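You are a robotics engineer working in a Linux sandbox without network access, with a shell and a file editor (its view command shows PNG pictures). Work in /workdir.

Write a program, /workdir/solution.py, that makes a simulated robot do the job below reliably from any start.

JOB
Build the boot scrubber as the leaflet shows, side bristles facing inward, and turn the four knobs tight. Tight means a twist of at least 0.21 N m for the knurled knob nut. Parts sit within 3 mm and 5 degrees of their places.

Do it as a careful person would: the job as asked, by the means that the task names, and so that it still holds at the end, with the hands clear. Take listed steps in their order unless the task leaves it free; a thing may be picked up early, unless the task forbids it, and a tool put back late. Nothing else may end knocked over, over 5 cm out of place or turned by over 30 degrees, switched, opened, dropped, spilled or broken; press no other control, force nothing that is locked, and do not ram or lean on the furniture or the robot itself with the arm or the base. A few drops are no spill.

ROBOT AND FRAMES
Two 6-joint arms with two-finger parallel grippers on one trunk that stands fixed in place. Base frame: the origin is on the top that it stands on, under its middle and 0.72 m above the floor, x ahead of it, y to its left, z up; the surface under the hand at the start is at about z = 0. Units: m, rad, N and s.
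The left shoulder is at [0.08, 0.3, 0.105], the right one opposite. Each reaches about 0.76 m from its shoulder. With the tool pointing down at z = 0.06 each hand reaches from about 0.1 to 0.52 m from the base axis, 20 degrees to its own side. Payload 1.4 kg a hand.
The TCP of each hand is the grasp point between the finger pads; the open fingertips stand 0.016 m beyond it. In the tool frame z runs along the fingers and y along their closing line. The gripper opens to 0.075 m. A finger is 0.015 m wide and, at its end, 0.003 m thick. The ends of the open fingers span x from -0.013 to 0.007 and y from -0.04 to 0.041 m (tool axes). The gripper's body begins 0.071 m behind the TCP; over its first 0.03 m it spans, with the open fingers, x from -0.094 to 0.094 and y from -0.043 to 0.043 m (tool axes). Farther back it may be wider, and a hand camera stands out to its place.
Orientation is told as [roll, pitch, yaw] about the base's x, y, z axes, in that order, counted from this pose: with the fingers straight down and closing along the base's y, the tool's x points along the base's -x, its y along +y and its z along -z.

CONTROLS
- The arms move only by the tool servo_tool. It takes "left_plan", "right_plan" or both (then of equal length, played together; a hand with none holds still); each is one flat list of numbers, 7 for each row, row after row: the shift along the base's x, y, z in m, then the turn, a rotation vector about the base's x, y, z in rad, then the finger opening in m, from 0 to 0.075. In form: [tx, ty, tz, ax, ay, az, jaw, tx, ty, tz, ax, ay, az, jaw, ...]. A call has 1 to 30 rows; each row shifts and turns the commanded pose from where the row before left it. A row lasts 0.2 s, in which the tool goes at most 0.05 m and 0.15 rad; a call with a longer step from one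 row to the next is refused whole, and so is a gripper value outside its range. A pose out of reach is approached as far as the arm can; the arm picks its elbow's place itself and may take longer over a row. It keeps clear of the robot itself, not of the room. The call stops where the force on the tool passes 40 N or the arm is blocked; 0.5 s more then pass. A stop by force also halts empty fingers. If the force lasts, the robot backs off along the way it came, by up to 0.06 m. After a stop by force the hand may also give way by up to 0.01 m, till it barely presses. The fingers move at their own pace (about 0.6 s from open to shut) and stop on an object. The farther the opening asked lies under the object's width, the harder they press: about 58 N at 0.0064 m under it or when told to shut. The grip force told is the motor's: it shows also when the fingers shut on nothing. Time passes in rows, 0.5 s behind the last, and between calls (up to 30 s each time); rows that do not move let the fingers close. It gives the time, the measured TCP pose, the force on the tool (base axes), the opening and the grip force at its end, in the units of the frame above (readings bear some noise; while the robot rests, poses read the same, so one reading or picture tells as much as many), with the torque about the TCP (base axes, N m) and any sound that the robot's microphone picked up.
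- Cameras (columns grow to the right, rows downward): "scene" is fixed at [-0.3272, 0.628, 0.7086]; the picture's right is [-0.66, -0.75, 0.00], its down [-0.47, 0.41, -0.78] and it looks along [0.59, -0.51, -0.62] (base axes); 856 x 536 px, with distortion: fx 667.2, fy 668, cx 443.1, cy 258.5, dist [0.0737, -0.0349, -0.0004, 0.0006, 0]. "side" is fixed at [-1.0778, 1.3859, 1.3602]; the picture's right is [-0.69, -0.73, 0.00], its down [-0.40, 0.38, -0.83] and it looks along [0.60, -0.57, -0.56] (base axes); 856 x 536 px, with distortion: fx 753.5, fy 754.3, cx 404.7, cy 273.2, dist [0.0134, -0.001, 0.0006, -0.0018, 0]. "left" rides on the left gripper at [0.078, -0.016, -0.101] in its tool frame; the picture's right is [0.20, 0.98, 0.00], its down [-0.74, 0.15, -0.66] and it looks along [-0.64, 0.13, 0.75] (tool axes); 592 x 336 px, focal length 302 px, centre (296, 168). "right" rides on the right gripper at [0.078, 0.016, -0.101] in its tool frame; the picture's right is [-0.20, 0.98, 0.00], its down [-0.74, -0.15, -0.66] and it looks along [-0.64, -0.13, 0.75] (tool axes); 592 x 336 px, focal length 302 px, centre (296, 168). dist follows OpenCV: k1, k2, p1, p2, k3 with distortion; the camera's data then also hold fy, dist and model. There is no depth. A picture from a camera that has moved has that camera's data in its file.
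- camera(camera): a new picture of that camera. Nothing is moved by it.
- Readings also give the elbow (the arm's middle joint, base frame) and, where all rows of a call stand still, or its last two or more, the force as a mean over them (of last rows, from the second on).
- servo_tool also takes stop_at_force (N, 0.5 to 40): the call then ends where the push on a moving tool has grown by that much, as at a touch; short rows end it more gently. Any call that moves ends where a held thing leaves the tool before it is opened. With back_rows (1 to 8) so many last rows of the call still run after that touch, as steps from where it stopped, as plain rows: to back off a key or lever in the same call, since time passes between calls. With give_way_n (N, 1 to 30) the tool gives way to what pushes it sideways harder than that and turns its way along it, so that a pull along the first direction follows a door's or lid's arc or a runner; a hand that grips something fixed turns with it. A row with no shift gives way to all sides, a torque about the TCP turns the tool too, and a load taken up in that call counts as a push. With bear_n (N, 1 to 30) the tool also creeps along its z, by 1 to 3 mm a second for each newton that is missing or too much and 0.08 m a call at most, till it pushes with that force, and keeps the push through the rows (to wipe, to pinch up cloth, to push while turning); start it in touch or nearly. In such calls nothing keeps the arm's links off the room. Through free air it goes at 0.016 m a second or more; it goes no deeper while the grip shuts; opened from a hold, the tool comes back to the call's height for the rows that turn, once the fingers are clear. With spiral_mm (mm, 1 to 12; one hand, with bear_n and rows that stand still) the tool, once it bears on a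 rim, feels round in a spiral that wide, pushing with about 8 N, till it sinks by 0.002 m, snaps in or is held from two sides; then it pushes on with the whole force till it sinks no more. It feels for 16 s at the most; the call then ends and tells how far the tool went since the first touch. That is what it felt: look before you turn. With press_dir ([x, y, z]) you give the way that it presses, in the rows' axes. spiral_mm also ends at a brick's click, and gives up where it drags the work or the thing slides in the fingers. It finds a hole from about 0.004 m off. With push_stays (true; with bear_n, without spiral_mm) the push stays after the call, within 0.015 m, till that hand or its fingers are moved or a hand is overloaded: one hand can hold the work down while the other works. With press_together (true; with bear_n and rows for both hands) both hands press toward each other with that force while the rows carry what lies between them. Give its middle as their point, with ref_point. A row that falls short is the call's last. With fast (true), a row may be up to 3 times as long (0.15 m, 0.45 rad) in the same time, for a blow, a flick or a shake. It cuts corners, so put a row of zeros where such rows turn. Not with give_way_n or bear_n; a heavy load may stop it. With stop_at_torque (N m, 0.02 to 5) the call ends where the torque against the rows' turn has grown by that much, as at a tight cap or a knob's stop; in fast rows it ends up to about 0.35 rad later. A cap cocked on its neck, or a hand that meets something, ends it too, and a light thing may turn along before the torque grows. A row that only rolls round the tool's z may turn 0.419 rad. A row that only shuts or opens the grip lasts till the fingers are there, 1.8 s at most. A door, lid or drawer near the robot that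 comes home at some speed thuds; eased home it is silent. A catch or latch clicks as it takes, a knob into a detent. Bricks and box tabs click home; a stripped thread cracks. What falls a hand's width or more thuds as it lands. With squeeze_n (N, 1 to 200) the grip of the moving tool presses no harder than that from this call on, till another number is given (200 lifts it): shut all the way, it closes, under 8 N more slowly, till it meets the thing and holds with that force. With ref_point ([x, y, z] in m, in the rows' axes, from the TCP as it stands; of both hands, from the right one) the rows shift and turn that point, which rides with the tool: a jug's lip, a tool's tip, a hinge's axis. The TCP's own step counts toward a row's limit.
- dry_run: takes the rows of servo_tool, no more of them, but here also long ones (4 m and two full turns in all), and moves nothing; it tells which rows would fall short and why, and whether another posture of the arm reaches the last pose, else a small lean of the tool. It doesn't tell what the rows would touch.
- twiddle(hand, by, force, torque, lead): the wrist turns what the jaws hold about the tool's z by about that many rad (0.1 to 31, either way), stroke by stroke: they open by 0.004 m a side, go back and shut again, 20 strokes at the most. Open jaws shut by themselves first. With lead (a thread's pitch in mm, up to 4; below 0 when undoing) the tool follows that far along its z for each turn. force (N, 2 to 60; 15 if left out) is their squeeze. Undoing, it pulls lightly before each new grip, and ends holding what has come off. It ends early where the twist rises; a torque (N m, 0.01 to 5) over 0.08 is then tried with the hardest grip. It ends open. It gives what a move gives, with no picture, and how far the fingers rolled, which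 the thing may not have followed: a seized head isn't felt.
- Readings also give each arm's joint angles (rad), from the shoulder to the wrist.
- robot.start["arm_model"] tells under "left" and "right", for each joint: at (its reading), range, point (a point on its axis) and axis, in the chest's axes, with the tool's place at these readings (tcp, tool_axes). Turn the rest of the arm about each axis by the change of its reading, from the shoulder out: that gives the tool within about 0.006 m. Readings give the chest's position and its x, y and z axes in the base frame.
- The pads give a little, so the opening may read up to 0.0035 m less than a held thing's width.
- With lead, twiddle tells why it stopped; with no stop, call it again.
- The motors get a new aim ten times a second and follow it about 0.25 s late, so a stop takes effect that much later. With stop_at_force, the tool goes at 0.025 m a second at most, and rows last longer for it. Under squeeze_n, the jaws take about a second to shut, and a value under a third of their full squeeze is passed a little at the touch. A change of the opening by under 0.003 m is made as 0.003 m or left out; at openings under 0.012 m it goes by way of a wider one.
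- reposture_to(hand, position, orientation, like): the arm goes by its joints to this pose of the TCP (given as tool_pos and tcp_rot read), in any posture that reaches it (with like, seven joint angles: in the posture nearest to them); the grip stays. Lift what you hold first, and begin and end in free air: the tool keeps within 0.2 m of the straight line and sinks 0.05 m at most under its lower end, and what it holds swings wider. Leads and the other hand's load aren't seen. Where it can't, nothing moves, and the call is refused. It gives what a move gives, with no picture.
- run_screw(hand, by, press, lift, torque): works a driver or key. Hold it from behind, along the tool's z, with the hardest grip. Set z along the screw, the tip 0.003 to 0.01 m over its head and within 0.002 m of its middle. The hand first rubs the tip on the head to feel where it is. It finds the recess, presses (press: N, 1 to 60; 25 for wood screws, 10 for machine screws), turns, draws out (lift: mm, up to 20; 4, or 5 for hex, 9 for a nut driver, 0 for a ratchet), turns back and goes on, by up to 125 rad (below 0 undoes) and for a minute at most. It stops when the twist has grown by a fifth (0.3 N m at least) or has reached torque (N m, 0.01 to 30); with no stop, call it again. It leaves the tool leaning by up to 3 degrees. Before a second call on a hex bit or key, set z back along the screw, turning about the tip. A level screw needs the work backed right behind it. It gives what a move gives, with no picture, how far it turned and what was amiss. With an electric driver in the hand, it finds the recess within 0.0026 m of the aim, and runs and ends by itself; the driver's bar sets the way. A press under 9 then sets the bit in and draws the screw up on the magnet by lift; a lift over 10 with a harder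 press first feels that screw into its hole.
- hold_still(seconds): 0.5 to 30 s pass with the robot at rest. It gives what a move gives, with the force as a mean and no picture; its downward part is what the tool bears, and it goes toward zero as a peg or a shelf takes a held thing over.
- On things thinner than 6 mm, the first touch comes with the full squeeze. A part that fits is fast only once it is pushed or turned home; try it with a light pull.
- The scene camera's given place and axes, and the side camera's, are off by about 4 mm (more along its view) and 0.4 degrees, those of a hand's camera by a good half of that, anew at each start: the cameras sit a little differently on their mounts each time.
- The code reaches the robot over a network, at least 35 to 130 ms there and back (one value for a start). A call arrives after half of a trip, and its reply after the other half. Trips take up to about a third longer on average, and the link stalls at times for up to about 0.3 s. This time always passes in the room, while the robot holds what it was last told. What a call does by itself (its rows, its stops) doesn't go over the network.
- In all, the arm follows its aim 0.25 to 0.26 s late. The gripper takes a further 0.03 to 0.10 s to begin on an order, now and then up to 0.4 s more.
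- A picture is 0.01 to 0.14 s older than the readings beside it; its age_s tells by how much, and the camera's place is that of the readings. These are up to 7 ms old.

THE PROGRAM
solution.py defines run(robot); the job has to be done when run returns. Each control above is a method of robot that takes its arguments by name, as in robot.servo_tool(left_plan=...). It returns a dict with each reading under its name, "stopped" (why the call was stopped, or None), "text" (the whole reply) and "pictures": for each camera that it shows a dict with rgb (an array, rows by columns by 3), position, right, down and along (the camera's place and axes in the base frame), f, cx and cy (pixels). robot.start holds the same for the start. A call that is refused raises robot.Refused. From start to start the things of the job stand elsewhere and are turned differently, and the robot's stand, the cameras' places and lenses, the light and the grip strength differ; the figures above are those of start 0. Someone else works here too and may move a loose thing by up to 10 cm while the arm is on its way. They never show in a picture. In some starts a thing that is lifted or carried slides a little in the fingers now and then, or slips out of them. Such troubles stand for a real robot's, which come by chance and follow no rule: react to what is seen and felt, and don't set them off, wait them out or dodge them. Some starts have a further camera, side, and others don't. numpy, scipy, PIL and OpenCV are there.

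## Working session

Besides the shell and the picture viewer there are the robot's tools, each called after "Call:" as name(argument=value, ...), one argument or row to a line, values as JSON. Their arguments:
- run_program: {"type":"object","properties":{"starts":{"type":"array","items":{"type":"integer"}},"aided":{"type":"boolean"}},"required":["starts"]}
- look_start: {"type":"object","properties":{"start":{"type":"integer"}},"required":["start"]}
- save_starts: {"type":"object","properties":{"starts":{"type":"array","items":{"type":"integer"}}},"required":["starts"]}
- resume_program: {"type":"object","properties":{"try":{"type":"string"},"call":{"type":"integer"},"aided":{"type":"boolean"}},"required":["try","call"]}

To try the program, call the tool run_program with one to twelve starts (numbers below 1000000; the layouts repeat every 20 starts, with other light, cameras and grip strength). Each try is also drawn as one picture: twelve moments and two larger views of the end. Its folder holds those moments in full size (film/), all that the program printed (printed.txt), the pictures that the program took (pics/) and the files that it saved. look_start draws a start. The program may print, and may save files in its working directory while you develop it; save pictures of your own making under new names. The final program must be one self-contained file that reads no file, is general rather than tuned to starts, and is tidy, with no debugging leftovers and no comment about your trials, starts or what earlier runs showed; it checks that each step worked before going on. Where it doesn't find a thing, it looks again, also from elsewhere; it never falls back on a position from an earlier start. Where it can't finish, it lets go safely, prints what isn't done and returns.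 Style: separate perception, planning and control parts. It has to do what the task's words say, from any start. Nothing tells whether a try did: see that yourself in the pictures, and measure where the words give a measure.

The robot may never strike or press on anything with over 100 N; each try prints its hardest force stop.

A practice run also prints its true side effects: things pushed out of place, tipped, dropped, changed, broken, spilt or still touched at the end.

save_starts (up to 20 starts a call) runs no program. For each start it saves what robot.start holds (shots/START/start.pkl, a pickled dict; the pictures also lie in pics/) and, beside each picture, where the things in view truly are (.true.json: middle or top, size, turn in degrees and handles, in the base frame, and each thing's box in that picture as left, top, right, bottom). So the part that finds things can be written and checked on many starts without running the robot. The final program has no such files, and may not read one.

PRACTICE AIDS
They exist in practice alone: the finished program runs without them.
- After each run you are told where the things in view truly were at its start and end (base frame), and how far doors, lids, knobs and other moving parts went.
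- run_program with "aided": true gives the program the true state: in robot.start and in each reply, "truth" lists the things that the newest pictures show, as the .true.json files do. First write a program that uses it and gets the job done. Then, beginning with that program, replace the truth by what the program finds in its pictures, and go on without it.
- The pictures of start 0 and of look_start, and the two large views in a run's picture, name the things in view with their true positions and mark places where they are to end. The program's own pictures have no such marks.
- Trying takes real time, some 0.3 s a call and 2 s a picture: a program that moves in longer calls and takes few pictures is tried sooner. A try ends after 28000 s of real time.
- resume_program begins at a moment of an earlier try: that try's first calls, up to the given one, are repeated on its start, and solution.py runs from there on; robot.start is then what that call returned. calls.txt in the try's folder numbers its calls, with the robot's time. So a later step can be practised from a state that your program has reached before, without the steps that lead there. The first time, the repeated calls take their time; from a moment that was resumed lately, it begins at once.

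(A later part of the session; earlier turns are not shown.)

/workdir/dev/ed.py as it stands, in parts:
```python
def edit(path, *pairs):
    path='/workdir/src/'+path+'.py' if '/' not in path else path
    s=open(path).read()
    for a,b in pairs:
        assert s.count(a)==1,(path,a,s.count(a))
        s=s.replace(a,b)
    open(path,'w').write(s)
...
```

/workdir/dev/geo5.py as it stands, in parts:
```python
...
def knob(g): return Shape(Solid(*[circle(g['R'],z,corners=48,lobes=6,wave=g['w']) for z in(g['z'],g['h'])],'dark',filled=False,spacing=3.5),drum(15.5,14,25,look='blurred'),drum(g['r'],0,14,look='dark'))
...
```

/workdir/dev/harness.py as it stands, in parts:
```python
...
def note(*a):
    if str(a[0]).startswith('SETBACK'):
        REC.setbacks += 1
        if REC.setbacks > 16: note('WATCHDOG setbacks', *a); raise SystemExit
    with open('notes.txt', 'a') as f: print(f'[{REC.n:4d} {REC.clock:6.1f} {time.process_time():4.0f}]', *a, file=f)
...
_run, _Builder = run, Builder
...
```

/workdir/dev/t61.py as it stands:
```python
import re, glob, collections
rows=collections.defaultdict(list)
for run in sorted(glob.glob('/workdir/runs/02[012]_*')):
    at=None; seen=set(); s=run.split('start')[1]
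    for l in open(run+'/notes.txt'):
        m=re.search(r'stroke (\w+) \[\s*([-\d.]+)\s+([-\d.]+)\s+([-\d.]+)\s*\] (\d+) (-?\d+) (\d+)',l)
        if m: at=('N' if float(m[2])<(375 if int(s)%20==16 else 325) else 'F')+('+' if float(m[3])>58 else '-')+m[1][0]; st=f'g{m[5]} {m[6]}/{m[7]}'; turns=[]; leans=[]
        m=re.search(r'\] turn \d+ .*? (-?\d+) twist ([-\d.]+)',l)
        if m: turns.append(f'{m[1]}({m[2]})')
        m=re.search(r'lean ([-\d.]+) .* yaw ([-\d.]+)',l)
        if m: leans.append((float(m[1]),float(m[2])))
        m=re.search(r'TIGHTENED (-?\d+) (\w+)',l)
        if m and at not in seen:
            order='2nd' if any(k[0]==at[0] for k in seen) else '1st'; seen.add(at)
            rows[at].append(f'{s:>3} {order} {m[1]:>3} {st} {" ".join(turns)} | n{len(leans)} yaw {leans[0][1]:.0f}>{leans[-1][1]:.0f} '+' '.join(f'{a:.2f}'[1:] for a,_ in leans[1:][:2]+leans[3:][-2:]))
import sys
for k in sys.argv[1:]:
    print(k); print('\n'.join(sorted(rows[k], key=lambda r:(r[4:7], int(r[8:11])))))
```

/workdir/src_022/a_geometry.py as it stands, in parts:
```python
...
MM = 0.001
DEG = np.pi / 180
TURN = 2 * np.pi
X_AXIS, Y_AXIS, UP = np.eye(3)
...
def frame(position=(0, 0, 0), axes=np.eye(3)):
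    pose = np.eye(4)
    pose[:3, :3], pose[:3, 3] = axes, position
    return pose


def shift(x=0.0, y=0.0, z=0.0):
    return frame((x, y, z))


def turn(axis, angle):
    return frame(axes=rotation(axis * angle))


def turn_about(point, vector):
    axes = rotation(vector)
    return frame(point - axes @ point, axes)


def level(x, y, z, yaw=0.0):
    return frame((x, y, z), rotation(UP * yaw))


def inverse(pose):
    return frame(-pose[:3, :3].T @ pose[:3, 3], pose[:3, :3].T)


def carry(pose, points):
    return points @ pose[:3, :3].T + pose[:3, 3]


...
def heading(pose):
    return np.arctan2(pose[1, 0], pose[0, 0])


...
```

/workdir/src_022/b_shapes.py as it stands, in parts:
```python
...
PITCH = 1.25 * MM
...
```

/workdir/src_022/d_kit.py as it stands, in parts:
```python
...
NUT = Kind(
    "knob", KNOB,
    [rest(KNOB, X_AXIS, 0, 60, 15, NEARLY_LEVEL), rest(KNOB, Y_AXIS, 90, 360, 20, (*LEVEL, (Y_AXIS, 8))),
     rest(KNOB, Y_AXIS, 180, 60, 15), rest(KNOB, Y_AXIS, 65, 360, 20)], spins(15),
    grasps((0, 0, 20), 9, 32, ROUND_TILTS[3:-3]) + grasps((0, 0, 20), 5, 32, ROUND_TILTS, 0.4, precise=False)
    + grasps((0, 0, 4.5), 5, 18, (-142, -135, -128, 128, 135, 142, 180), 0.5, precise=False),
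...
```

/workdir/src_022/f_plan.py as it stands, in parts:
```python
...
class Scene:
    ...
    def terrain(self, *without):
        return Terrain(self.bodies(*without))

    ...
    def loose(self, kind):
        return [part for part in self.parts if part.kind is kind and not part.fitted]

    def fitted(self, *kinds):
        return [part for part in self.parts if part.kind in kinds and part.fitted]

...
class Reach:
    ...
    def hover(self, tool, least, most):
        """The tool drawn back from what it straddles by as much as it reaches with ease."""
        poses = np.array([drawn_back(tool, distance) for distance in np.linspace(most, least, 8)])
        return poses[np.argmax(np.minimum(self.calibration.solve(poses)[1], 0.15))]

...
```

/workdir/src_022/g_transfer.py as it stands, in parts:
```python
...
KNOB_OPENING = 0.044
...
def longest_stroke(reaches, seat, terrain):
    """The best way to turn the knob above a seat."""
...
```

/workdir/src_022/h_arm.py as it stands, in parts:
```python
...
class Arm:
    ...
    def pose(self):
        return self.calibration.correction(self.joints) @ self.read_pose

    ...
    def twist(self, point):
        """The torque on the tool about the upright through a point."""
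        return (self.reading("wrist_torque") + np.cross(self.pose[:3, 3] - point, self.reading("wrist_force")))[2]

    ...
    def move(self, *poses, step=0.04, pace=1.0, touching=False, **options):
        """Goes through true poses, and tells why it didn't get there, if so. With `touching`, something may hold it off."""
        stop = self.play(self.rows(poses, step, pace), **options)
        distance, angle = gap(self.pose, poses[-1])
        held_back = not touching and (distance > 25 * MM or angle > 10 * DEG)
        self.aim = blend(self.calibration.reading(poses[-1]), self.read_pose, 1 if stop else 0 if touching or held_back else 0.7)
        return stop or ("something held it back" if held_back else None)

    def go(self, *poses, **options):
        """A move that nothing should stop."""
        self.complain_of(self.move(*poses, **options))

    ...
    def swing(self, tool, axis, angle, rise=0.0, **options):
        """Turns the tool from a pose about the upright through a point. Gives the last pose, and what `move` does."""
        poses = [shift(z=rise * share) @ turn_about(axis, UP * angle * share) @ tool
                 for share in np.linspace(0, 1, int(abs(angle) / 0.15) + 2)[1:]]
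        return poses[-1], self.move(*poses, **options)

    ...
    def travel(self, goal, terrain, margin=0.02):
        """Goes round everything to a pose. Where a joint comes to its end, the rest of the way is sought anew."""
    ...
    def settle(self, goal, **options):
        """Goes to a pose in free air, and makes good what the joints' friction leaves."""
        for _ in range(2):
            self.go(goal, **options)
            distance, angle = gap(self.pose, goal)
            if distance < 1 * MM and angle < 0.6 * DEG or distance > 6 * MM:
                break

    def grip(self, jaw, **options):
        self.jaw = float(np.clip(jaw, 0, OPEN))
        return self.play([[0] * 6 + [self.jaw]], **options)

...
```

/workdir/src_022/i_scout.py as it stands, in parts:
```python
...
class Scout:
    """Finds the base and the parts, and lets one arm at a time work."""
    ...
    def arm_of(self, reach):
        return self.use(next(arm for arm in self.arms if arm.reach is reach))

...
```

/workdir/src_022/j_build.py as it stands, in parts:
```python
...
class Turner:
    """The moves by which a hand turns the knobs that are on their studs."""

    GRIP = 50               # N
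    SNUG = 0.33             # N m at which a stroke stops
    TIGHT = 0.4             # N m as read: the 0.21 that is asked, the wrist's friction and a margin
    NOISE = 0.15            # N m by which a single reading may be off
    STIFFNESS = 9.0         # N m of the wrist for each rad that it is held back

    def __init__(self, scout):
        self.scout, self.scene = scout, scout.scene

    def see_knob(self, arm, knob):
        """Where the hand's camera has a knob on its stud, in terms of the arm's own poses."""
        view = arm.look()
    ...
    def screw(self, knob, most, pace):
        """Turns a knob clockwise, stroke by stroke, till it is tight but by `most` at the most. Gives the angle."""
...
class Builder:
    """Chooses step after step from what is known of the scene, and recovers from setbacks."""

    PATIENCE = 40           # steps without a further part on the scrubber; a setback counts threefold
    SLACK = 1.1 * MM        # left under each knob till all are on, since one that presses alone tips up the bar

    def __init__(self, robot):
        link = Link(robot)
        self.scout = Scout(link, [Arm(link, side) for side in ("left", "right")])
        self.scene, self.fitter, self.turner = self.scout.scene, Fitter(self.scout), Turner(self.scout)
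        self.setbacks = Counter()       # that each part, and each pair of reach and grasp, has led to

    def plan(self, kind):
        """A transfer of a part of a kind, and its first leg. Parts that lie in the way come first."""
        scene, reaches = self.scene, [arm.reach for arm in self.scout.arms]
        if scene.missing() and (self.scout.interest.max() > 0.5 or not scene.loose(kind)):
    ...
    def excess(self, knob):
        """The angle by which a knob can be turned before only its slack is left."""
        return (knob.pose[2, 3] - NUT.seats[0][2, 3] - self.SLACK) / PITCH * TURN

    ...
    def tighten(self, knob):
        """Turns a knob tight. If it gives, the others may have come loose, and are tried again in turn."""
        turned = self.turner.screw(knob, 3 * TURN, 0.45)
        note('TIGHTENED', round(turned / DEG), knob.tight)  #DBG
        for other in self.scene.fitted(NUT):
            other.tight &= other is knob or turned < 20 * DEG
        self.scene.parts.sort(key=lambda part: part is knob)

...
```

```bash
cd /workdir; cat dev/build.sh; cat dev/RESUME; grep "checkpoint\|TIGHTENED\|END" runs/022_start113/notes.txt | tail -14; tail -3 runs/022_start113/calls.txt | cut -c1-160; python dev/t61.py F-r F+l | cut -c1-130
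```

```text
#!/bin/bash
# build.sh : development build with harness ; build.sh final : release build
cd /workdir
if [ "$1" = final ]; then cat src/[a-z]_*.py | grep -v '#DBG$' | sed 's/#REL //' > solution.py; else cat src/[a-z]_*.py dev/harness.py "${@/#/dev/}" > solution.py; fi
python -m py_compile solution.py && wc -l solution.py
[ 804 1382.5  133] checkpoint 804
[ 880 1550.8  134] checkpoint 880
[ 909 1625.7  135] TIGHTENED 487 True
[ 909 1625.7  135] checkpoint 909
[ 940 1706.2  136] TIGHTENED 540 True
[ 940 1706.2  136] checkpoint 940
[ 960 1750.2  136] TIGHTENED 165 True
[ 960 1750.2  136] checkpoint 960
[ 973 1765.2  137] TIGHTENED 9 True
[ 973 1765.2  137] checkpoint 973
[ 983 1780.8  138] TIGHTENED 1 True
[ 983 1780.8  138] checkpoint 983
[ 993 1792.6  138] TIGHTENED 1 True
[ 994 1795.5  138] END
992 1791.4 s servo_tool
993 1792.6 s servo_tool
994 1795.5 s servo_tool
F-r
 81 1st 282 g7 -262/127 128(0.05) 127(0.07) 27(0.02) | n10 yaw -95>-108 .32 .42 .40 .58
104 1st 294 g6 -262/120 120(0.04) 119(0.19) 55(-0.05) | n14 yaw -119>-137 .34 .28 .49 .46
 73 1st 301 g7 -255/135 136(0.07) 134(0.04) 31(-0.0) | n15 yaw -84>-106 .38 .48 .46 .42
 62 1st 316 g6 -262/120 120(0.1) 119(0.12) 77(0.01) | n5 yaw -153>-159 .37 .35 .44 .47
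102 1st 344 g6 -262/120 121(0.02) 119(0.1) 104(-0.04) | n20 yaw -156>173 .30 .24 .43 .44
 76 1st 368 g7 -270/120 120(0.06) 120(0.07) 119(0.32) 8(-0.04) | n4 yaw -93>-98 .43 .22 .71
 66 1st 373 g6 -262/120 120(0.11) 119(0.05) 119(0.23) 15(0.01) | n8 yaw -87>-97 .51 .22 .53 .41
106 1st 376 g6 -262/120 121(0.03) 119(0.1) 119(0.2) 17(-0.12) | n9 yaw -86>-99 .47 .30 .43 .42
 96 1st 378 g7 -270/120 120(0.04) 120(0.13) 119(0.21) 19(-0.06) | n11 yaw -90>-109 .25 .24 .40 .72
 88 1st 437 g6 -255/127 128(0.05) 127(0.14) 126(0.28) 56(-0.05) | n10 yaw -118>-131 .36 .41 .43 .49
 85 1st 440 g6 -262/120 120(0.08) 120(0.1) 120(0.07) 79(0.05) | n2 yaw -161>-162 .67
 84 1st 441 g6 -262/120 121(0.02) 120(0.03) 120(0.14) 80(0.01) | n2 yaw -162>-162 .56
113 2nd   9 g7 -255/135 9(0.04) | n5 yaw -79>-85 .45 .39 .40 .47
117 2nd  44 g6 -262/120 44(0.01) | n11 yaw -111>-127 .23 .42 .54 .41
118 2nd  44 g7 -255/135 44(-0.09) | n8 yaw -107>-119 .32 .26 .49 .41
 92 2nd  70 g6 -262/120 70(-0.06) | n6 yaw -146>-153 .37 .43 .41 .49
 65 2nd  80 g6 -262/120 80(0.04) | n11 yaw -149>-162 .32 .39 .43 .42
110 2nd  88 g6 -262/120 73(0.04) 15(-0.17) | n31 yaw -128>-97 .29 .32 .44 .42
 79 2nd  94 g6 -262/120 94(-0.03) | n12 yaw -159>-176 .31 .38 .50 .49
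 78 2nd 115 g7 -255/135 98(0.02) 17(-0.15) | n30 yaw -139>-92 .30 .35 .36 .60
 63 2nd 167 g6 -262/120 120(0.17) 47(-0.02) | n9 yaw -117>-130 .26 .38 .40 .44
 77 2nd 229 g6 -270/112 112(0.12) 110(0.36) 7(0.03) | n6 yaw -90>-97 .29 .47 .41 .46
 75 2nd 242 g6 -262/120 121(0.07) 117(0.39) 4(-0.03) | n3 yaw -83>-87 .32 .67
 83 2nd 245 g6 -262/120 120(0.11) 118(0.38) 7(-0.04) | n7 yaw -83>-90 .35 .38 .45 .43
115 2nd 245 g6 -262/120 120(0.13) 118(0.4) 8(-0.14) | n7 yaw -83>-90 .45 .33 .43 .64
 70 2nd 247 g6 -262/120 120(0.12) 118(0.24) 10(-0.02) | n6 yaw -83>-92 .33 .22 .36 .58
 91 2nd 249 g6 -262/120 120(0.06) 118(0.26) 11(-0.06) | n7 yaw -84>-93 .39 .35 .44 .42
112 2nd 251 g6 -262/120 120(0.09) 118(0.3) 12(-0.12) | n8 yaw -83>-95 .28 .31 .44 .41
114 2nd 259 g7 -255/135 135(0.09) 123(-0.09) | n2 yaw 165>162 .56
 94 2nd 269 g7 -255/135 136(0.05) 133(-0.18) | n6 yaw 162>152 .54 .26 .37 .72
 87 2nd 291 g6 -262/127 128(0.14) 127(0.29) 36(-0.06) | n12 yaw -102>-119 .29 .31 .43 .40
100 2nd 312 g6 -262/120 120(0.14) 119(0.15) 73(-0.02) | n3 yaw -154>-155 .51 .44
 60 2nd 314 g6 -262/127 127(0.17) 126(0.18) 61(-0.1) | n10 yaw -131>-144 .45 .32 .49 .61
 99 2nd 315 g6 -262/120 121(0.06) 120(0.11) 74(-0.01) | n3 yaw -155>-157 .55 .59
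 89 2nd 317 g7 -255/135 135(0.04) 135(0.11) 47(-0.07) | n7 yaw -111>-122 .26 .31 .53 .46
111 2nd 328 g6 -262/120 121(0.01) 119(0.13) 88(-0.02) | n12 yaw -151>-170 .36 .31 .44 .47
F+l
114 1st 273 g5 -315/135 135(0.1) 133(0.37) 5(0.05) | n4 yaw -136>-140 .27 .46 .42
 91 1st 274 g5 -315/135 135(0.05) 132(0.43) 7(-0.08) | n5 yaw -136>-142 .36 .37 .43 .44
 75 1st 298 g6 -315/135 135(0.04) 134(0.22) 29(0.03) | n10 yaw -149>-164 .27 .40 .44 .43
 83 1st 308 g6 -307/150 150(0.02) 148(0.26) 10(0.05) | n7 yaw -130>-137 .42 .38 .41 .44
115 1st 308 g6 -315/135 135(0.05) 134(0.22) 39(-0.04) | n16 yaw -155>-174 .42 .30 .44 .42
 77 1st 319 g5 -315/135 135(0.06) 135(0.09) 48(-0.07) | n5 yaw -178>177 .35 .35 .42 .41
 70 1st 326 g5 -315/135 135(0.08) 134(0.04) 57(0.04) | n4 yaw 172>168 .36 .49 .44
 99 1st 326 g5 -315/135 135(0.05) 134(0.06) 57(-0.0) | n5 yaw 172>168 .49 .39 .42 .40
 87 1st 327 g6 -307/150 151(0.09) 150(0.18) 26(-0.13) | n7 yaw -144>-153 .43 .29 .42 .41
112 1st 329 g5 -315/135 134(0.06) 134(0.02) 60(-0.07) | n5 yaw 169>165 .40 .37 .47 .40
 94 1st 330 g5 -315/135 135(0.08) 135(0.13) 60(-0.04) | n11 yaw 176>165 .38 .40 .48 .46
 89 1st 332 g6 -307/150 150(0.11) 148(0.19) 33(-0.07) | n8 yaw -150>-160 .29 .33 .54 .56
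 78 1st 377 g6 -315/135 135(0.05) 133(0.11) 109(-0.15) | n11 yaw 133>117 .36 .32 .54 .40
 79 1st 402 g5 -315/135 135(0.1) 134(0.14) 131(0.62) 3(0.02) | n3 yaw -136>-138 .42 .51
110 1st 417 g5 -315/135 135(0.07) 134(0.07) 133(0.23) 15(-0.04) | n5 yaw -144>-150 .32 .33 .48 .45
 65 1st 420 g5 -315/135 135(0.04) 134(0.07) 134(0.22) 17(-0.02) | n8 yaw -144>-152 .44 .37 .50 .42
117 1st 422 g5 -315/135 135(0.09) 135(-0.0) 133(0.24) 20(-0.01) | n11 yaw -141>-155 .45 .32 .43 .52
118 1st 424 g6 -315/135 136(0.09) 135(-0.02) 134(0.18) 19(-0.03) | n10 yaw -140>-154 .39 .28 .46 .47
 92 1st 436 g5 -315/135 135(0.03) 134(0.03) 133(0.17) 34(-0.06) | n9 yaw -157>-169 .29 .39 .40 .44
 60 1st 460 g5 -315/135 135(0.03) 135(0.03) 134(0.13) 57(0.01) | n9 yaw 179>168 .35 .32 .45 .41
 63 1st 467 g6 -307/150 150(0.02) 149(0.07) 148(0.26) 20(0.0) | n12 yaw -130>-147 .38 .32 .41 .42
100 1st 470 g5 -315/135 134(0.07) 134(0.09) 133(0.15) 68(0.02) | n12 yaw 172>158 .45 .34 .42 .46
111 1st 473 g5 -315/135 135(0.01) 135(0.08) 134(0.17) 70(-0.01) | n8 yaw 166>155 .27 .30 .42 .47
113 1st 487 g5 -315/135 134(0.06) 135(0.09) 134(0.1) 84(0.02) | n2 yaw 142>141 .58
 84 2nd  33 g6 -315/127 33(-0.03) | n16 yaw -144>-168 .34 .35 .47 .44
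106 2nd 102 g5 -315/135 102(-0.08) | n12 yaw 140>123 .31 .29 .52 .48
 66 2nd 107 g5 -315/135 107(0.04) | n14 yaw 137>118 .31 .34 .42 .42
 85 2nd 141 g5 -315/135 132(0.39) 9(-0.06) | n7 yaw -136>-144 .32 .37 .40 .40
102 2nd 212 g6 -307/150 150(0.09) 63(0.03) | n11 yaw -176>170 .29 .27 .44 .45
 62 2nd 232 g6 -307/150 150(0.03) 82(0.02) | n11 yaw 163>150 .37 .33 .42 .45
 96 2nd 265 g6 -315/127 127(0.16) 125(0.45) 13(-0.09) | n5 yaw -143>-147 .52 .39 .43 .44
 81 2nd 282 g6 -315/135 135(0.13) 133(0.28) 13(-0.04) | n10 yaw -136>-148 .28 .45 .42 .52
 76 2nd 283 g6 -315/127 128(0.11) 127(0.22) 28(-0.05) | n14 yaw -144>-163 .25 .30 .42 .41
104 2nd 285 g6 -315/127 126(0.21) 130(-0.07) 29(-0.07) | n37 yaw 134>-164 .36 .40 .48 .43
 88 2nd 318 g6 -307/150 151(0.12) 149(0.18) 18(0.07) | n2 yaw -145>-146 .67
 73 2nd 320 g5 -315/135 134(0.18) 133(0.34) 53(0.09) | n2 yaw 173>172 .59cat: dev/RESUME: No such file or directory
```

```bash
cd /workdir; cat > dev/x5.py <<'EOF'

# ---- experiment: torque against angle
def probe(b, knob, limit, most, step=5):
    self = b.turner
    seat = frame([*knob.pose[:2, 3], NUT.seats[0][2, 3]])
    stroke = longest_stroke([arm.reach for arm in self.scout.arms], seat, self.scene.terrain(knob))
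    arm = self.scout.arm_of(stroke.reach)
    note('PROBE', arm.side, knob.pose[:3, 3] / MM, round(stroke.angle / DEG))
    arm.jaw, total = KNOB_OPENING, 0.0
    arm.travel(arm.reach.hover(level(*knob.pose[:3, 3], stroke.first) @ stroke.grasp.pose, 0.018, 0.04), self.scene.terrain())
    axis = self.see_knob(arm, knob); high = 0
    while True:
        tool = level(*axis, stroke.first) @ stroke.grasp.pose
        arm.settle(tool, step=0.015); arm.grip(0, squeeze_n=self.GRIP); log = []
        for a in np.arange(step * DEG, stroke.angle, step * DEG):
            stop = arm.move(shift(z=-PITCH * a / TURN) @ turn_about(axis, -UP * a) @ tool, touching=True)
            turned = (0.3 - heading(arm.pose @ inverse(tool))) % TURN - 0.3
            tw = arm.twist(axis); log.append(f'{(total + turned) / DEG:.0f}:{tw:.2f}/{(a - turned) / DEG:.1f}')
            high = high + 1 if tw > limit else 0
            if stop or high >= 2 or total + turned > most: break
        note('CURVE', ' '.join(log), stop)
        arm.grip(KNOB_OPENING)
        total, fall = total + turned, shift(z=-PITCH * turned / TURN)
        axis, knob.pose = carry(fall, axis), fall @ knob.pose
        if stop or high >= 2 or total > most:
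            arm.go(arm.reach.hover(arm.pose, 0.018, 0.04), step=0.02); return
        arm.swing(level(*axis, stroke.first - turned) @ stroke.grasp.pose, axis, turned)
def knob_at(b, far, plus):
    return next(k for k in b.scene.fitted(NUT) if (k.pose[0, 3] > b.scene.base[0, 3]) == far and (k.pose[1, 3] > b.scene.base[1, 3]) == plus)
def build(b):
    probe(b, knob_at(b, True, False), 0.8, 400 * DEG)
    probe(b, knob_at(b, False, False), 0.8, 300 * DEG)
    probe(b, knob_at(b, False, True), 0.8, 200 * DEG, 3)
    probe(b, knob_at(b, True, True), 0.8, 200 * DEG, 3)
_Builder.build = build
EOF
echo "022_start113 983" > dev/RESUME; bash dev/build.sh x5.py
```

```text
2495 solution.py
```

Call:
resume_program(
  try="022_start113",
  call=983,
)

```text
start 113: the program ran to its end; ended at 1870 s after 72 calls; force stops 0; side effects: none; picture: runs/023_start113/film.png
truly, at the start (base frame, m): scrubber base middle [0.325, 0.058, 0.064], turned -90.0 degrees; red sole brush middle [0.28, 0.233, 0.029], turned -90.0 degrees; red sole brush middle [0.28, 0.301, 0.029], turned -90.0 degrees; red sole brush middle [0.28, 0.369, 0.029], turned -90.0 degrees; scraper bar middle [0.28, 0.434, 0.023], turned 0.0 degrees; scraper bar middle [0.193, 0.511, 0.023], turned 6.0 degrees; spacer sleeve middle [0.511, 0.381, 0.009], turned 90.0 degrees; spacer sleeve middle [0.42, 0.254, 0.021], turned 111.0 degrees; spacer sleeve middle [0.423, 0.35, 0.021], turned 106.0 degrees; spacer sleeve middle [0.381, 0.476, 0.021], turned 78.0 degrees; blue side brush middle [0.28, -0.124, 0.025], turned -90.0 degrees; blue side brush middle [0.28, -0.204, 0.025], turned 90.0 degrees; yellow side brush middle [0.28, -0.284, 0.025], turned -90.0 degrees; yellow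 side brush middle [0.255, -0.398, 0.025], turned 61.0 degrees; knurled knob nut middle [0.421, -0.141, 0.022], turned -5.0 degrees; knurled knob nut middle [0.445, -0.202, 0.022], turned -90.0 degrees
truly, at the end (base frame, m): scrubber base middle [0.325, 0.058, 0.064], turned -90.0 degrees; red sole brush middle [0.325, 0.008, 0.03], turned -90.0 degrees; red sole brush middle [0.324, 0.058, 0.03], turned -90.0 degrees; red sole brush middle [0.324, 0.108, 0.03], turned -90.0 degrees; scraper bar middle [0.24, 0.058, 0.04], turned -90.0 degrees; scraper bar middle [0.41, 0.059, 0.04], turned -90.0 degrees; spacer sleeve middle [0.41, -0.042, 0.043], turned -67.0 degrees; spacer sleeve middle [0.24, 0.158, 0.041], turned 44.0 degrees; spacer sleeve middle [0.24, -0.042, 0.042], turned -177.0 degrees; spacer sleeve middle [0.41, 0.158, 0.041], turned 24.0 degrees; blue side brush middle [0.325, 0.144, 0.069], turned -90.0 degrees; blue side brush middle [0.324, -0.028, 0.07], turned 90.0 degrees; yellow side brush middle [0.324, 0.145, 0.101], turned -90.0 degrees; yellow side brush middle [0.324, -0.028, 0.102], turned 90.0 degrees; knurled knob nut middle [0.24, -0.042, 0.131], turned 67.0 degrees; knurled knob nut middle [0.41, -0.042, 0.131], turned -161.0 degrees
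The boot scrubber is built, and its four knobs are tight.
```

```bash
cd /workdir; grep "PROBE\|CURVE\|TEXT\|CRASH\|FAIL" runs/023_start113/notes.txt | cut -c1-900
```

```text
[ 985 1785.2    5] PROBE right [408.5 -37.5 119.1] 135
[1005 1809.3    7] CURVE 4:0.28/0.9 8:0.33/1.8 13:0.36/1.7 18:0.33/1.7 23:0.28/1.9 28:0.74/2.1 33:0.50/2.4 37:0.58/2.8 42:0.56/3.1 47:0.68/3.2 52:0.66/3.0 56:0.79/3.7 61:0.73/3.8 66:0.88/3.8 71:1.05/4.2 None
[1007 1811.7    7] PROBE right [238.5 -39.  118.5] 158
[1030 1837.8    7] CURVE 3:0.30/2.1 7:0.39/2.8 12:0.39/2.9 17:0.41/2.9 22:0.55/3.3 27:0.51/3.3 32:0.64/3.5 36:0.60/3.9 41:0.63/4.2 46:0.73/4.5 51:0.75/4.5 55:0.82/4.8 60:0.70/5.1 65:0.72/5.2 69:0.88/5.6 74:0.77/5.7 79:0.98/5.6 84:1.03/6.1 None
[1033 1843.3    7] PROBE left [236.7 161.  117.2] 240
[1041 1853.5    8] CURVE 0:0.45/2.9 1:0.80/4.9 3:1.02/6.4 None
[1043 1855.6    8] PROBE left [406.7 162.5 117.4] 135
[1051 1864.3    8] CURVE 0:0.44/2.6 1:0.81/4.7 3:0.92/5.6 None
```

```bash
cd /workdir; grep -n "^FIRST_TURN\|^KNOB_LEAD_IN\|^PITCH\|^STUD_TOP" src/*.py; python - <<'EOF'
s=open('/workdir/dev/x5.py').read()
s=s[:s.index('def build(b)')]+'''def build(b):
    ks = [knob_at(b, True, True), knob_at(b, False, True), knob_at(b, False, False), knob_at(b, True, False)]
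    for k in ks: probe(b, k, 0.6, 225 * DEG, 19)
    for k in ks[::-1]: probe(b, k, 0.55, 50 * DEG, 6)
    for k in ks: probe(b, k, 0.6, 200 * DEG, 4)
    for k in ks[::-1]: probe(b, k, 0.7, 100 * DEG, 3)
_Builder.build = build
'''
open('/workdir/dev/x6.py','w').write(s)
EOF
echo "022_start113 880" > dev/RESUME; bash dev/build.sh x6.py
```

```text
src/b_shapes.py:25:STUD_TOP = 128.4
src/b_shapes.py:28:PITCH = 1.25 * MM
src/b_shapes.py:29:KNOB_LEAD_IN = 3.2 * MM     # how far a knob is down its stud once it has taken the thread
src/g_transfer.py:9:FIRST_TURN = 90 * DEG                       # that a knob must get before it is let go
2496 solution.py
```

Call:
resume_program(
  try="022_start113",
  call=880,
)

```text
start 113: the program ran to its end; ended at 2012 s after 348 calls; force stops 0; side effects: none; picture: runs/024_start113/film.png
truly, at the start (base frame, m): scrubber base middle [0.325, 0.058, 0.064], turned -90.0 degrees; red sole brush middle [0.28, 0.233, 0.029], turned -90.0 degrees; red sole brush middle [0.28, 0.301, 0.029], turned -90.0 degrees; red sole brush middle [0.28, 0.369, 0.029], turned -90.0 degrees; scraper bar middle [0.28, 0.434, 0.023], turned 0.0 degrees; scraper bar middle [0.193, 0.511, 0.023], turned 6.0 degrees; spacer sleeve middle [0.511, 0.381, 0.009], turned 90.0 degrees; spacer sleeve middle [0.42, 0.254, 0.021], turned 111.0 degrees; spacer sleeve middle [0.423, 0.35, 0.021], turned 106.0 degrees; spacer sleeve middle [0.381, 0.476, 0.021], turned 78.0 degrees; blue side brush middle [0.28, -0.124, 0.025], turned -90.0 degrees; blue side brush middle [0.28, -0.204, 0.025], turned 90.0 degrees; yellow side brush middle [0.28, -0.284, 0.025], turned -90.0 degrees; yellow side brush middle [0.255, -0.398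, 0.025], turned 61.0 degrees; knurled knob nut middle [0.421, -0.141, 0.022], turned -5.0 degrees; knurled knob nut middle [0.445, -0.202, 0.022], turned -90.0 degrees
truly, at the end (base frame, m): scrubber base middle [0.325, 0.058, 0.064], turned -90.0 degrees; red sole brush middle [0.325, 0.008, 0.03], turned -90.0 degrees; red sole brush middle [0.324, 0.058, 0.03], turned -90.0 degrees; red sole brush middle [0.324, 0.108, 0.03], turned -90.0 degrees; scraper bar middle [0.24, 0.059, 0.04], turned -90.0 degrees; scraper bar middle [0.41, 0.059, 0.04], turned -90.0 degrees; spacer sleeve middle [0.41, -0.042, 0.042], turned -67.0 degrees; spacer sleeve middle [0.24, 0.159, 0.042], turned 44.0 degrees; spacer sleeve middle [0.24, -0.042, 0.042], turned -177.0 degrees; spacer sleeve middle [0.41, 0.158, 0.042], turned 23.0 degrees; blue side brush middle [0.325, 0.144, 0.07], turned -90.0 degrees; blue side brush middle [0.324, -0.028, 0.07], turned 89.0 degrees; yellow side brush middle [0.325, 0.145, 0.101], turned -90.0 degrees; yellow side brush middle [0.324, -0.028, 0.102], turned 90.0 degrees; knurled knob nut middle [0.24, -0.042, 0.131], turned -52.0 degrees; knurled knob nut middle [0.41, -0.042, 0.131], turned -14.0 degrees
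The boot scrubber is built, and its four knobs are tight.
```

```bash
cd /workdir; grep "PROBE\|CURVE\|TEXT\|CRASH\|FAIL" runs/024_start113/notes.txt | cut -c20-700
```

```text
PROBE left [406.7 162.5 119.1] 135
CURVE 19:0.04/0.2 38:0.06/0.2 57:-0.02/-0.1 76:0.08/0.1 95:0.06/-0.0 114:0.06/-0.3 133:0.08/0.2 None
CURVE 151:0.05/0.7 170:0.06/0.4 189:0.08/0.6 208:0.10/0.9 227:0.07/0.8 None
PROBE left [236.7 161.  119.1] 240
CURVE 18:0.08/1.1 37:0.04/1.3 55:0.13/1.9 75:0.07/1.2 93:0.11/1.5 113:0.04/1.3 132:0.05/1.4 151:0.09/1.1 170:0.07/1.0 189:0.06/1.2 208:0.09/0.6 228:0.05/0.2 None
PROBE right [238.5 -39.  119.1] 158
CURVE 19:0.05/0.3 38:0.02/0.3 57:0.08/0.3 76:0.13/0.0 95:0.11/0.1 114:0.01/-0.0 133:0.03/0.1 152:0.07/0.3 None
CURVE 170:0.07/0.5 189:0.09/0.5 208:0.03/0.6 227:0.08/0.6 None
PROBE right [408.5 -37.5 119.1] 135
CURVE 19:0.09/0.4 38:0.10/0.3 56:0.08/0.5 76:0.08/0.3 95:0.07/-0.1 114:0.09/-0.2 134:0.06/-0.6 None
CURVE 152:0.05/0.7 171:0.08/0.4 190:0.07/0.7 209:0.11/1.1 228:0.12/0.9 None
PROBE right [408.5 -37.5 118.3] 135
CURVE 5:0.10/0.5 11:0.13/0.6 17:0.18/0.8 23:0.25/1.3 28:0.30/2.2 34:0.64/1.9 40:0.50/2.1 45:0.67/2.8 51:0.65/3.1 None
PROBE right [238.5 -39.  118.3] 158
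CURVE 6:0.06/0.5 11:0.05/1.0 17:0.02/0.6 23:0.04/0.8 29:0.02/0.6 35:0.05/0.7 41:0.04/0.8 47:0.04/0.7 53:0.06/0.8 None
PROBE left [236.7 161.  118.3] 240
CURVE 5:0.06/0.6 11:-0.03/0.7 17:0.01/0.9 23:0.02/0.8 29:0.10/0.6 35:0.08/0.9 41:0.02/1.0 47:0.10/1.0 52:0.01/1.6 None
PROBE left [406.7 162.5 118.3] 135
CURVE 5:0.10/1.0 11:0.12/1.2 17:0.19/0.9 23:0.17/1.0 29:0.11/1.1 35:0.20/1.2 41:0.16/1.1 47:0.21/1.4 53:0.28/1.2 None
PROBE left [406.7 162.5 118.2] 135
CURVE 2:0.28/1.5 7:0.18/1.5 11:0.17/1.4 15:0.18/1.4 18:0.15/1.8 22:0.21/1.8 27:0.19/1.4 31:0.24/1.4 34:0.31/1.7 38:0.15/1.7 42:0.24/2.1 46:0.24/1.8 50:0.27/1.9 54:0.27/1.9 58:0.26/2.2 62:0.31/2.2 66:0.30/2.0 70:0.32/2.2 74:0.26/2.4 77:0.35/2.7 81:0.48/2.6 85:0.43/2.9 89:0.43/2.8 93:0.46/3.2 97:0.45/2.9 101:0.50/3.0 105:0.65/3.4 108:0.63/3.5 None
PROBE left [236.7 161.  118.1] 240
CURVE 3:0.07/0.9 7:0.08/0.7 11:0.10/1.1 15:0.05/0.9 19:0.04/0.8 23:0.09/1.2 27:0.05/1.1 31:0.07/0.7 35:0.03/1.1 39:0.10/0.8 43:0.06/0.8 47:0.09/1.2 51:0.06/1.1 54:0.05/1.6 59:0.08/1.0 63:0.08/1.0 67:0.05/0.9 71:0.02/1.2 75:0.02/0.9 79:0.05/0.9 83:0.05/1.0 87:0.08/1.3 91:0.04/1.2 95:0.11/1.1 99:0.08/0.9 103:0.07/1.3 107:0.09/1.1 111:0.14/1.0 115:0.12/0.9 119:0.09/0.9 123:0.04/0.6 127:0.11/1.3 131:0.17/0.8 135:0.11/0.8 139:0.13/1.4 143:0.12/0.6 147:0.17/1.0 151:0.16/1.3 155:0.09/0.8 159:0.10/1.2 163:0.12/1.2 167:0.13/1.4 171:0.13/1.3 174:0.11/1.5 179:0.19/1.3 182:0.22/1.8 186:0.19/1.9 190:0.15/1.8 194:0.21/2.1 199:0.39/1.4 202:0.24/2.2 None
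PROBE right [238.5 -39.  118.1] 158
CURVE 3:0.02/1.2 7:0.18/1.3 10:0.15/1.7 14:0.17/1.5 18:0.19/1.9 22:0.21/1.8 26:0.20/1.9 30:0.28/2.3 34:0.18/2.2 37:0.28/2.6 41:0.34/2.9 45:0.37/2.8 49:0.36/3.0 53:0.29/3.0 56:0.52/3.5 60:0.47/3.7 64:0.53/4.1 68:0.59/4.2 72:0.65/4.2 76:0.54/4.5 79:0.70/4.9 83:0.79/5.3 None
PROBE right [408.5 -37.5 118.1] 135
CURVE 2:0.46/1.8 5:0.48/2.5 9:0.57/3.0 12:0.92/3.9 16:0.94/4.4 None
PROBE right [408.5 -37.5 118.1] 135
CURVE 1:0.52/1.9 4:0.93/2.3 6:0.52/2.9 10:0.70/2.5 12:0.72/3.3 14:0.74/3.7 None
PROBE right [238.5 -39.  117.8] 158
CURVE 0:0.46/2.7 1:0.85/4.6 4:0.79/5.1 None
PROBE left [236.7 161.  117.4] 240
CURVE 0:0.43/2.9 3:0.52/3.4 5:0.61/3.8 8:0.55/3.8 10:0.56/4.5 13:0.64/4.7 17:0.77/4.5 19:0.71/4.8 None
PROBE left [406.7 162.5 117.8] 135
CURVE 1:0.45/2.5 3:0.64/2.9 5:0.65/4.0 8:0.60/4.0 10:0.75/4.8 12:1.00/5.7 None
```

```bash
cd /workdir/dev; python - <<'EOF'
from ed import *
edit('j_build',
 ("    TIGHT = 0.4             # N m as read", "    TIGHT = 0.5             # N m as read"),
 ("    NOISE = 0.15            # N m by which", "    NOISE = 0.3             # N m by which"),
 ("    PATIENCE = 40           # steps", "    PATIENCE = 50           # steps"),
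 ("""since one that presses alone tips up the bar
""", """since one that presses alone tips up the bar
    FIRST_ROUND = 200 * DEG     # the knobs are then tightened by turns, so that the bars stay level
    ROUND = 100 * DEG
"""),
 ('''        """Turns a knob tight. If it gives, the others may have come loose, and are tried again in turn."""
        turned = self.turner.screw(knob, 3 * TURN, 0.45)
''', '''        """Gives a knob its share of a round. If that makes it tight, the others are tried again, lest they have come loose."""
        turned = self.turner.screw(knob, max(self.excess(knob) + self.FIRST_ROUND, self.ROUND), 0.45)
'''),
 ("other.tight &= other is knob or turned < 20 * DEG", "other.tight &= other is knob or not knob.tight or turned < 20 * DEG"))
EOF
cat > x7.py <<'EOF'

Scout.find_base = lambda self: None
EOF
cd ..; echo "022_start113 880" > dev/RESUME; bash dev/build.sh x7.py; grep -n "PATIENCE = " -A4 src/j_build.py
```

```text
2464 solution.py
312:    PATIENCE = 50           # steps without a further part on the scrubber; a setback counts threefold
313-    SLACK = 1.1 * MM        # left under each knob till all are on, since one that presses alone tips up the bar
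314-    FIRST_ROUND = 200 * DEG     # the knobs are then tightened by turns, so that the bars stay level
315-    ROUND = 100 * DEG
316-
```

Call:
resume_program(
  try="022_start113",
  call=880,
)

```text
start 113: the program ran to its end; ended at 1985 s after 263 calls; force stops 0; side effects: none; picture: runs/025_start113/film.png
truly, at the start (base frame, m): scrubber base middle [0.325, 0.058, 0.064], turned -90.0 degrees; red sole brush middle [0.28, 0.233, 0.029], turned -90.0 degrees; red sole brush middle [0.28, 0.301, 0.029], turned -90.0 degrees; red sole brush middle [0.28, 0.369, 0.029], turned -90.0 degrees; scraper bar middle [0.28, 0.434, 0.023], turned 0.0 degrees; scraper bar middle [0.193, 0.511, 0.023], turned 6.0 degrees; spacer sleeve middle [0.511, 0.381, 0.009], turned 90.0 degrees; spacer sleeve middle [0.42, 0.254, 0.021], turned 111.0 degrees; spacer sleeve middle [0.423, 0.35, 0.021], turned 106.0 degrees; spacer sleeve middle [0.381, 0.476, 0.021], turned 78.0 degrees; blue side brush middle [0.28, -0.124, 0.025], turned -90.0 degrees; blue side brush middle [0.28, -0.204, 0.025], turned 90.0 degrees; yellow side brush middle [0.28, -0.284, 0.025], turned -90.0 degrees; yellow side brush middle [0.255, -0.398, 0.025], turned 61.0 degrees; knurled knob nut middle [0.421, -0.141, 0.022], turned -5.0 degrees; knurled knob nut middle [0.445, -0.202, 0.022], turned -90.0 degrees
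truly, at the end (base frame, m): scrubber base middle [0.325, 0.058, 0.064], turned -90.0 degrees; red sole brush middle [0.325, 0.008, 0.03], turned -90.0 degrees; red sole brush middle [0.324, 0.058, 0.03], turned -90.0 degrees; red sole brush middle [0.324, 0.108, 0.03], turned -90.0 degrees; scraper bar middle [0.24, 0.059, 0.04], turned -90.0 degrees; scraper bar middle [0.41, 0.059, 0.04], turned -90.0 degrees; spacer sleeve middle [0.24, 0.159, 0.042], turned 44.0 degrees; spacer sleeve middle [0.24, -0.042, 0.042], turned -177.0 degrees; spacer sleeve middle [0.41, 0.158, 0.042], turned 24.0 degrees; blue side brush middle [0.325, 0.144, 0.07], turned -90.0 degrees; blue side brush middle [0.324, -0.028, 0.07], turned 90.0 degrees; yellow side brush middle [0.325, 0.145, 0.101], turned -90.0 degrees; yellow side brush middle [0.324, -0.029, 0.102], turned 90.0 degrees; knurled knob nut middle [0.24, -0.042, 0.131], turned -68.0 degrees; knurled knob nut middle [0.41, -0.042, 0.131], turned 3.0 degrees; knurled knob nut middle [0.24, 0.158, 0.13], turned -87.0 degrees
The boot scrubber is built, and its four knobs are tight.
```

```bash
cd /workdir; d=$(ls -d runs/025*); grep "stroke \|TIGHTENED\|SETBACK\|CRASH\|FAIL\|END\| lean\|crack" $d/notes.txt | sed -E 's/ lag \[.* ([-0-9.]+) *\] yaw.*/\/\1/; s/^\[[^]]*\] +lean /L/' | tr '\n' ' ' | sed 's/\[ *[0-9]* *[0-9.]* *[0-9]*\] stroke/\n/g' | cut -c1-520
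```

```text
 left [406.7 162.5 119.1] 5 -315 135 [ 896 1587.1    3] TIGHTENED 208 False 
 left [236.7 161.  119.1] 4 -278 240 [ 906 1611.9    3] TIGHTENED 200 False 
 right [238.5 -39.  119.1] 5 -225 158 [ 921 1652.1    4] TIGHTENED 200 False 
 right [408.5 -37.5 119.1] 7 -255 135 [ 937 1684.7    5] TIGHTENED 201 False 
 left [406.7 162.5 118.4] 5 -315 135 [ 947 1704.4    6] TIGHTENED 99 False 
 left [236.7 161.  118.4] 4 -278 240 [ 956 1723.4    6] TIGHTENED 99 False 
 right [238.5 -39.  118.4] 5 -225 158 [ 967 1746.9    7] TIGHTENED 99 False 
 right [408.5 -37.5 118.4] 7 -255 135 L0.05/0. L0.23/2. L0.3/2.4 L0.38/2.3 L0.59/2.6 L0.36/2.7 L0.42/3.1 L0.51/3.4 L0.46/3.1 L0.66/3.1 L0.56/3.1 [ 985 1772.0    8] TIGHTENED 56 True 
 left [406.7 162.5 118.1] 5 -315 135 L-0.03/0. L0.49/2.7 L0.38/2.4 L0.35/2.8 L0.41/2.9 L0.39/2.8 L0.4/2.9 L0.43/2.9 L0.59/3.1 L0.48/3. L0.48/3. L0.41/3. L0.56/3.2 L0.46/3. L0.44/3.3 L0.47/3.5 L0.53/3.5 L0.5/3.5 [1011 1806.2    9] TIGHTENED 89 True 
 left [236.7 161.  118.1] 4 -278 240 [1020 1826.3    9] TIGHTENED 98 False 
 right [238.5 -39.  118.1] 5 -225 158 L-0.01/0. L0.43/2.8 L0.44/3.1 L0.37/3. L0.38/3.2 L0.45/3.1 L0.37/3.3 L0.45/3.5 L0.45/3.3 L0.53/3.7 L0.45/3.4 L0.55/3.7 L0.47/3.4 L0.54/3.7 L0.56/3.6 [1044 1861.7   10] TIGHTENED 82 True 
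 right [408.5 -37.5 118.2] 7 -255 135 L-0.05/0. L0.56/2.5 L0.47/2.3 L0.35/2.8 L1.07/3. [1056 1876.5   11] TIGHTENED 7 True 
 left [406.7 162.5 117.8] 5 -315 135 L-0.03/0. L0.46/3.7 L0.48/3.7 L0.55/3.9 L0.51/3.8 [1070 1894.8   11] TIGHTENED 6 True 
 left [236.7 161.  117.7] 4 -278 240 L-0.03/0. L0.3/2.9 L0.33/2.6 L0.26/3. L0.44/3.2 L0.31/3.2 L0.43/2.9 L0.33/2.9 L0.36/3.2 L0.36/3.7 L0.41/4.1 L0.55/3.8 L0.38/4. L0.4/4.4 L0.41/4. L0.43/4.4 L0.51/4.5 L0.47/4.5 L0.51/3.9 L0.39/4.2 L-0.06/0. L0.63/3. L0.39/3.1 L0.59/3.2 L0.61/3.4 [1107 1934.0   12] TIGHTENED 66 True 
 right [238.5 -39.  117.8] 5 -225 158 L0.02/0. L0.55/3.7 L0.58/3.9 [1118 1951.2   12] TIGHTENED 2 True 
 right [408.5 -37.5 118.2] 7 -255 135 L-0.03/0. L0.68/2.7 L0.61/3. [1129 1964.0   13] TIGHTENED 2 True 
 left [406.7 162.5 117.7] 5 -315 135 L-0.08/0. L0.58/3.5 L0.53/3.8 [1141 1981.6   14] TIGHTENED 3 True [1143 1985.3   14] END 
```

```bash
cd /workdir; ls; ls dev; cat dev/build.sh; ls src
```

```text
__pycache__
dev
pics
runs
shots
solution.py
src
src_017
src_018
src_019
src_020
src_021
src_022
start0
v
G.pkl
RESUME
base0.py
build.sh
cal.pkl
cal1.py
cal2.pkl
cal2.py
cal3.py
cal4.py
cal5.py
core.py
e1.py
e2.py
e3.py
e4.py
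e40.py
e41.py
e42.py
e5.py
e6.py
e7.py
ed.py
ed1.py
ed2.py
ed3.py
eng0.py
geo1.pkl
geo1.py
geo2.pkl
geo2.py
geo3.py
geo4.py
geo5.py
harness.py
kin0.py
lay.py
loads.py
mock.py
nt.sh
rec.py
rp.py
sv.py
t1.py
t10.py
t11.py
t12.py
t13.py
t14.py
t15.py
t16.py
t17.py
t18.py
t19.py
t2.py
t20.py
t21.py
t22.py
t3.py
t30.py
t31.py
t32.py
t33.py
t34.py
t35.py
t36.py
t37.py
t38.py
t4.py
t40.py
t41.py
t42.py
t43.py
t44.py
t45.py
t46.py
t47.py
t48.py
t49.py
t5.py
t50.py
t51.py
t52.py
t53.py
t54.py
t55.py
t56.py
t57.py
t58.py
t59.py
t6.py
t60.py
t61.py
t7.py
t8.py
t9.py
vw.py
x1.py
x2.py
x3.py
x4.py
x5.py
x6.py
x7.py
x_common.py
#!/bin/bash
# build.sh : development build with harness ; build.sh final : release build
cd /workdir
if [ "$1" = final ]; then cat src/[a-z]_*.py | grep -v '#DBG$' | sed 's/#REL //' > solution.py; else cat src/[a-z]_*.py dev/harness.py "${@/#/dev/}" > solution.py; fi
python -m py_compile solution.py && wc -l solution.py
a_geometry.py
b_shapes.py
c_fit.py
d_find.py
d_kit.py
e_kin.py
f_plan.py
g_transfer.py
h_arm.py
i_scout.py
j_build.py
```

```bash
cd /workdir; rm -f dev/RESUME; ls dev/STOP 2>/dev/null; cp -r src src_026; bash dev/build.sh final; grep -n "note(\|DBG\|checkpoint\|REL \|traceback\|open(\|pickle\|imwrite\|truth" solution.py; python -c "import solution; print('ok', solution.run)"; python -m pyflakes solution.py 2>&1 | head -20; grep -n -i "start [0-9]\|trial\|earlier run\|TODO" solution.py | head
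```

```text
2356 solution.py
ok <function run at 0x7fe6045dcea0>
python3.13: No module named pyflakes
678:def distinct(shape, trials):
681:    for trial in sorted(trials, key=lambda trial: -trial.quality * trial.colouring ** 2):
682:        rivals = [find for find in finds if overlaps(shape, trial.pose, [(shape, find.pose)])]
684:            rival.score = max(rival.score, trial.score)
685:        if trial.quality and not rivals:
686:            finds.append(replace(trial))
692:    shape, trials, finds = kind.shape, [], []
703:                trials.append(appraise(shape, pose, score, chart.views, bodies))
704:        finds = distinct(shape, trials)
708:            trials += [appraise(shape, level(x, y, floor, yaw) @ way.pose, find.score, chart.views, bodies)
```

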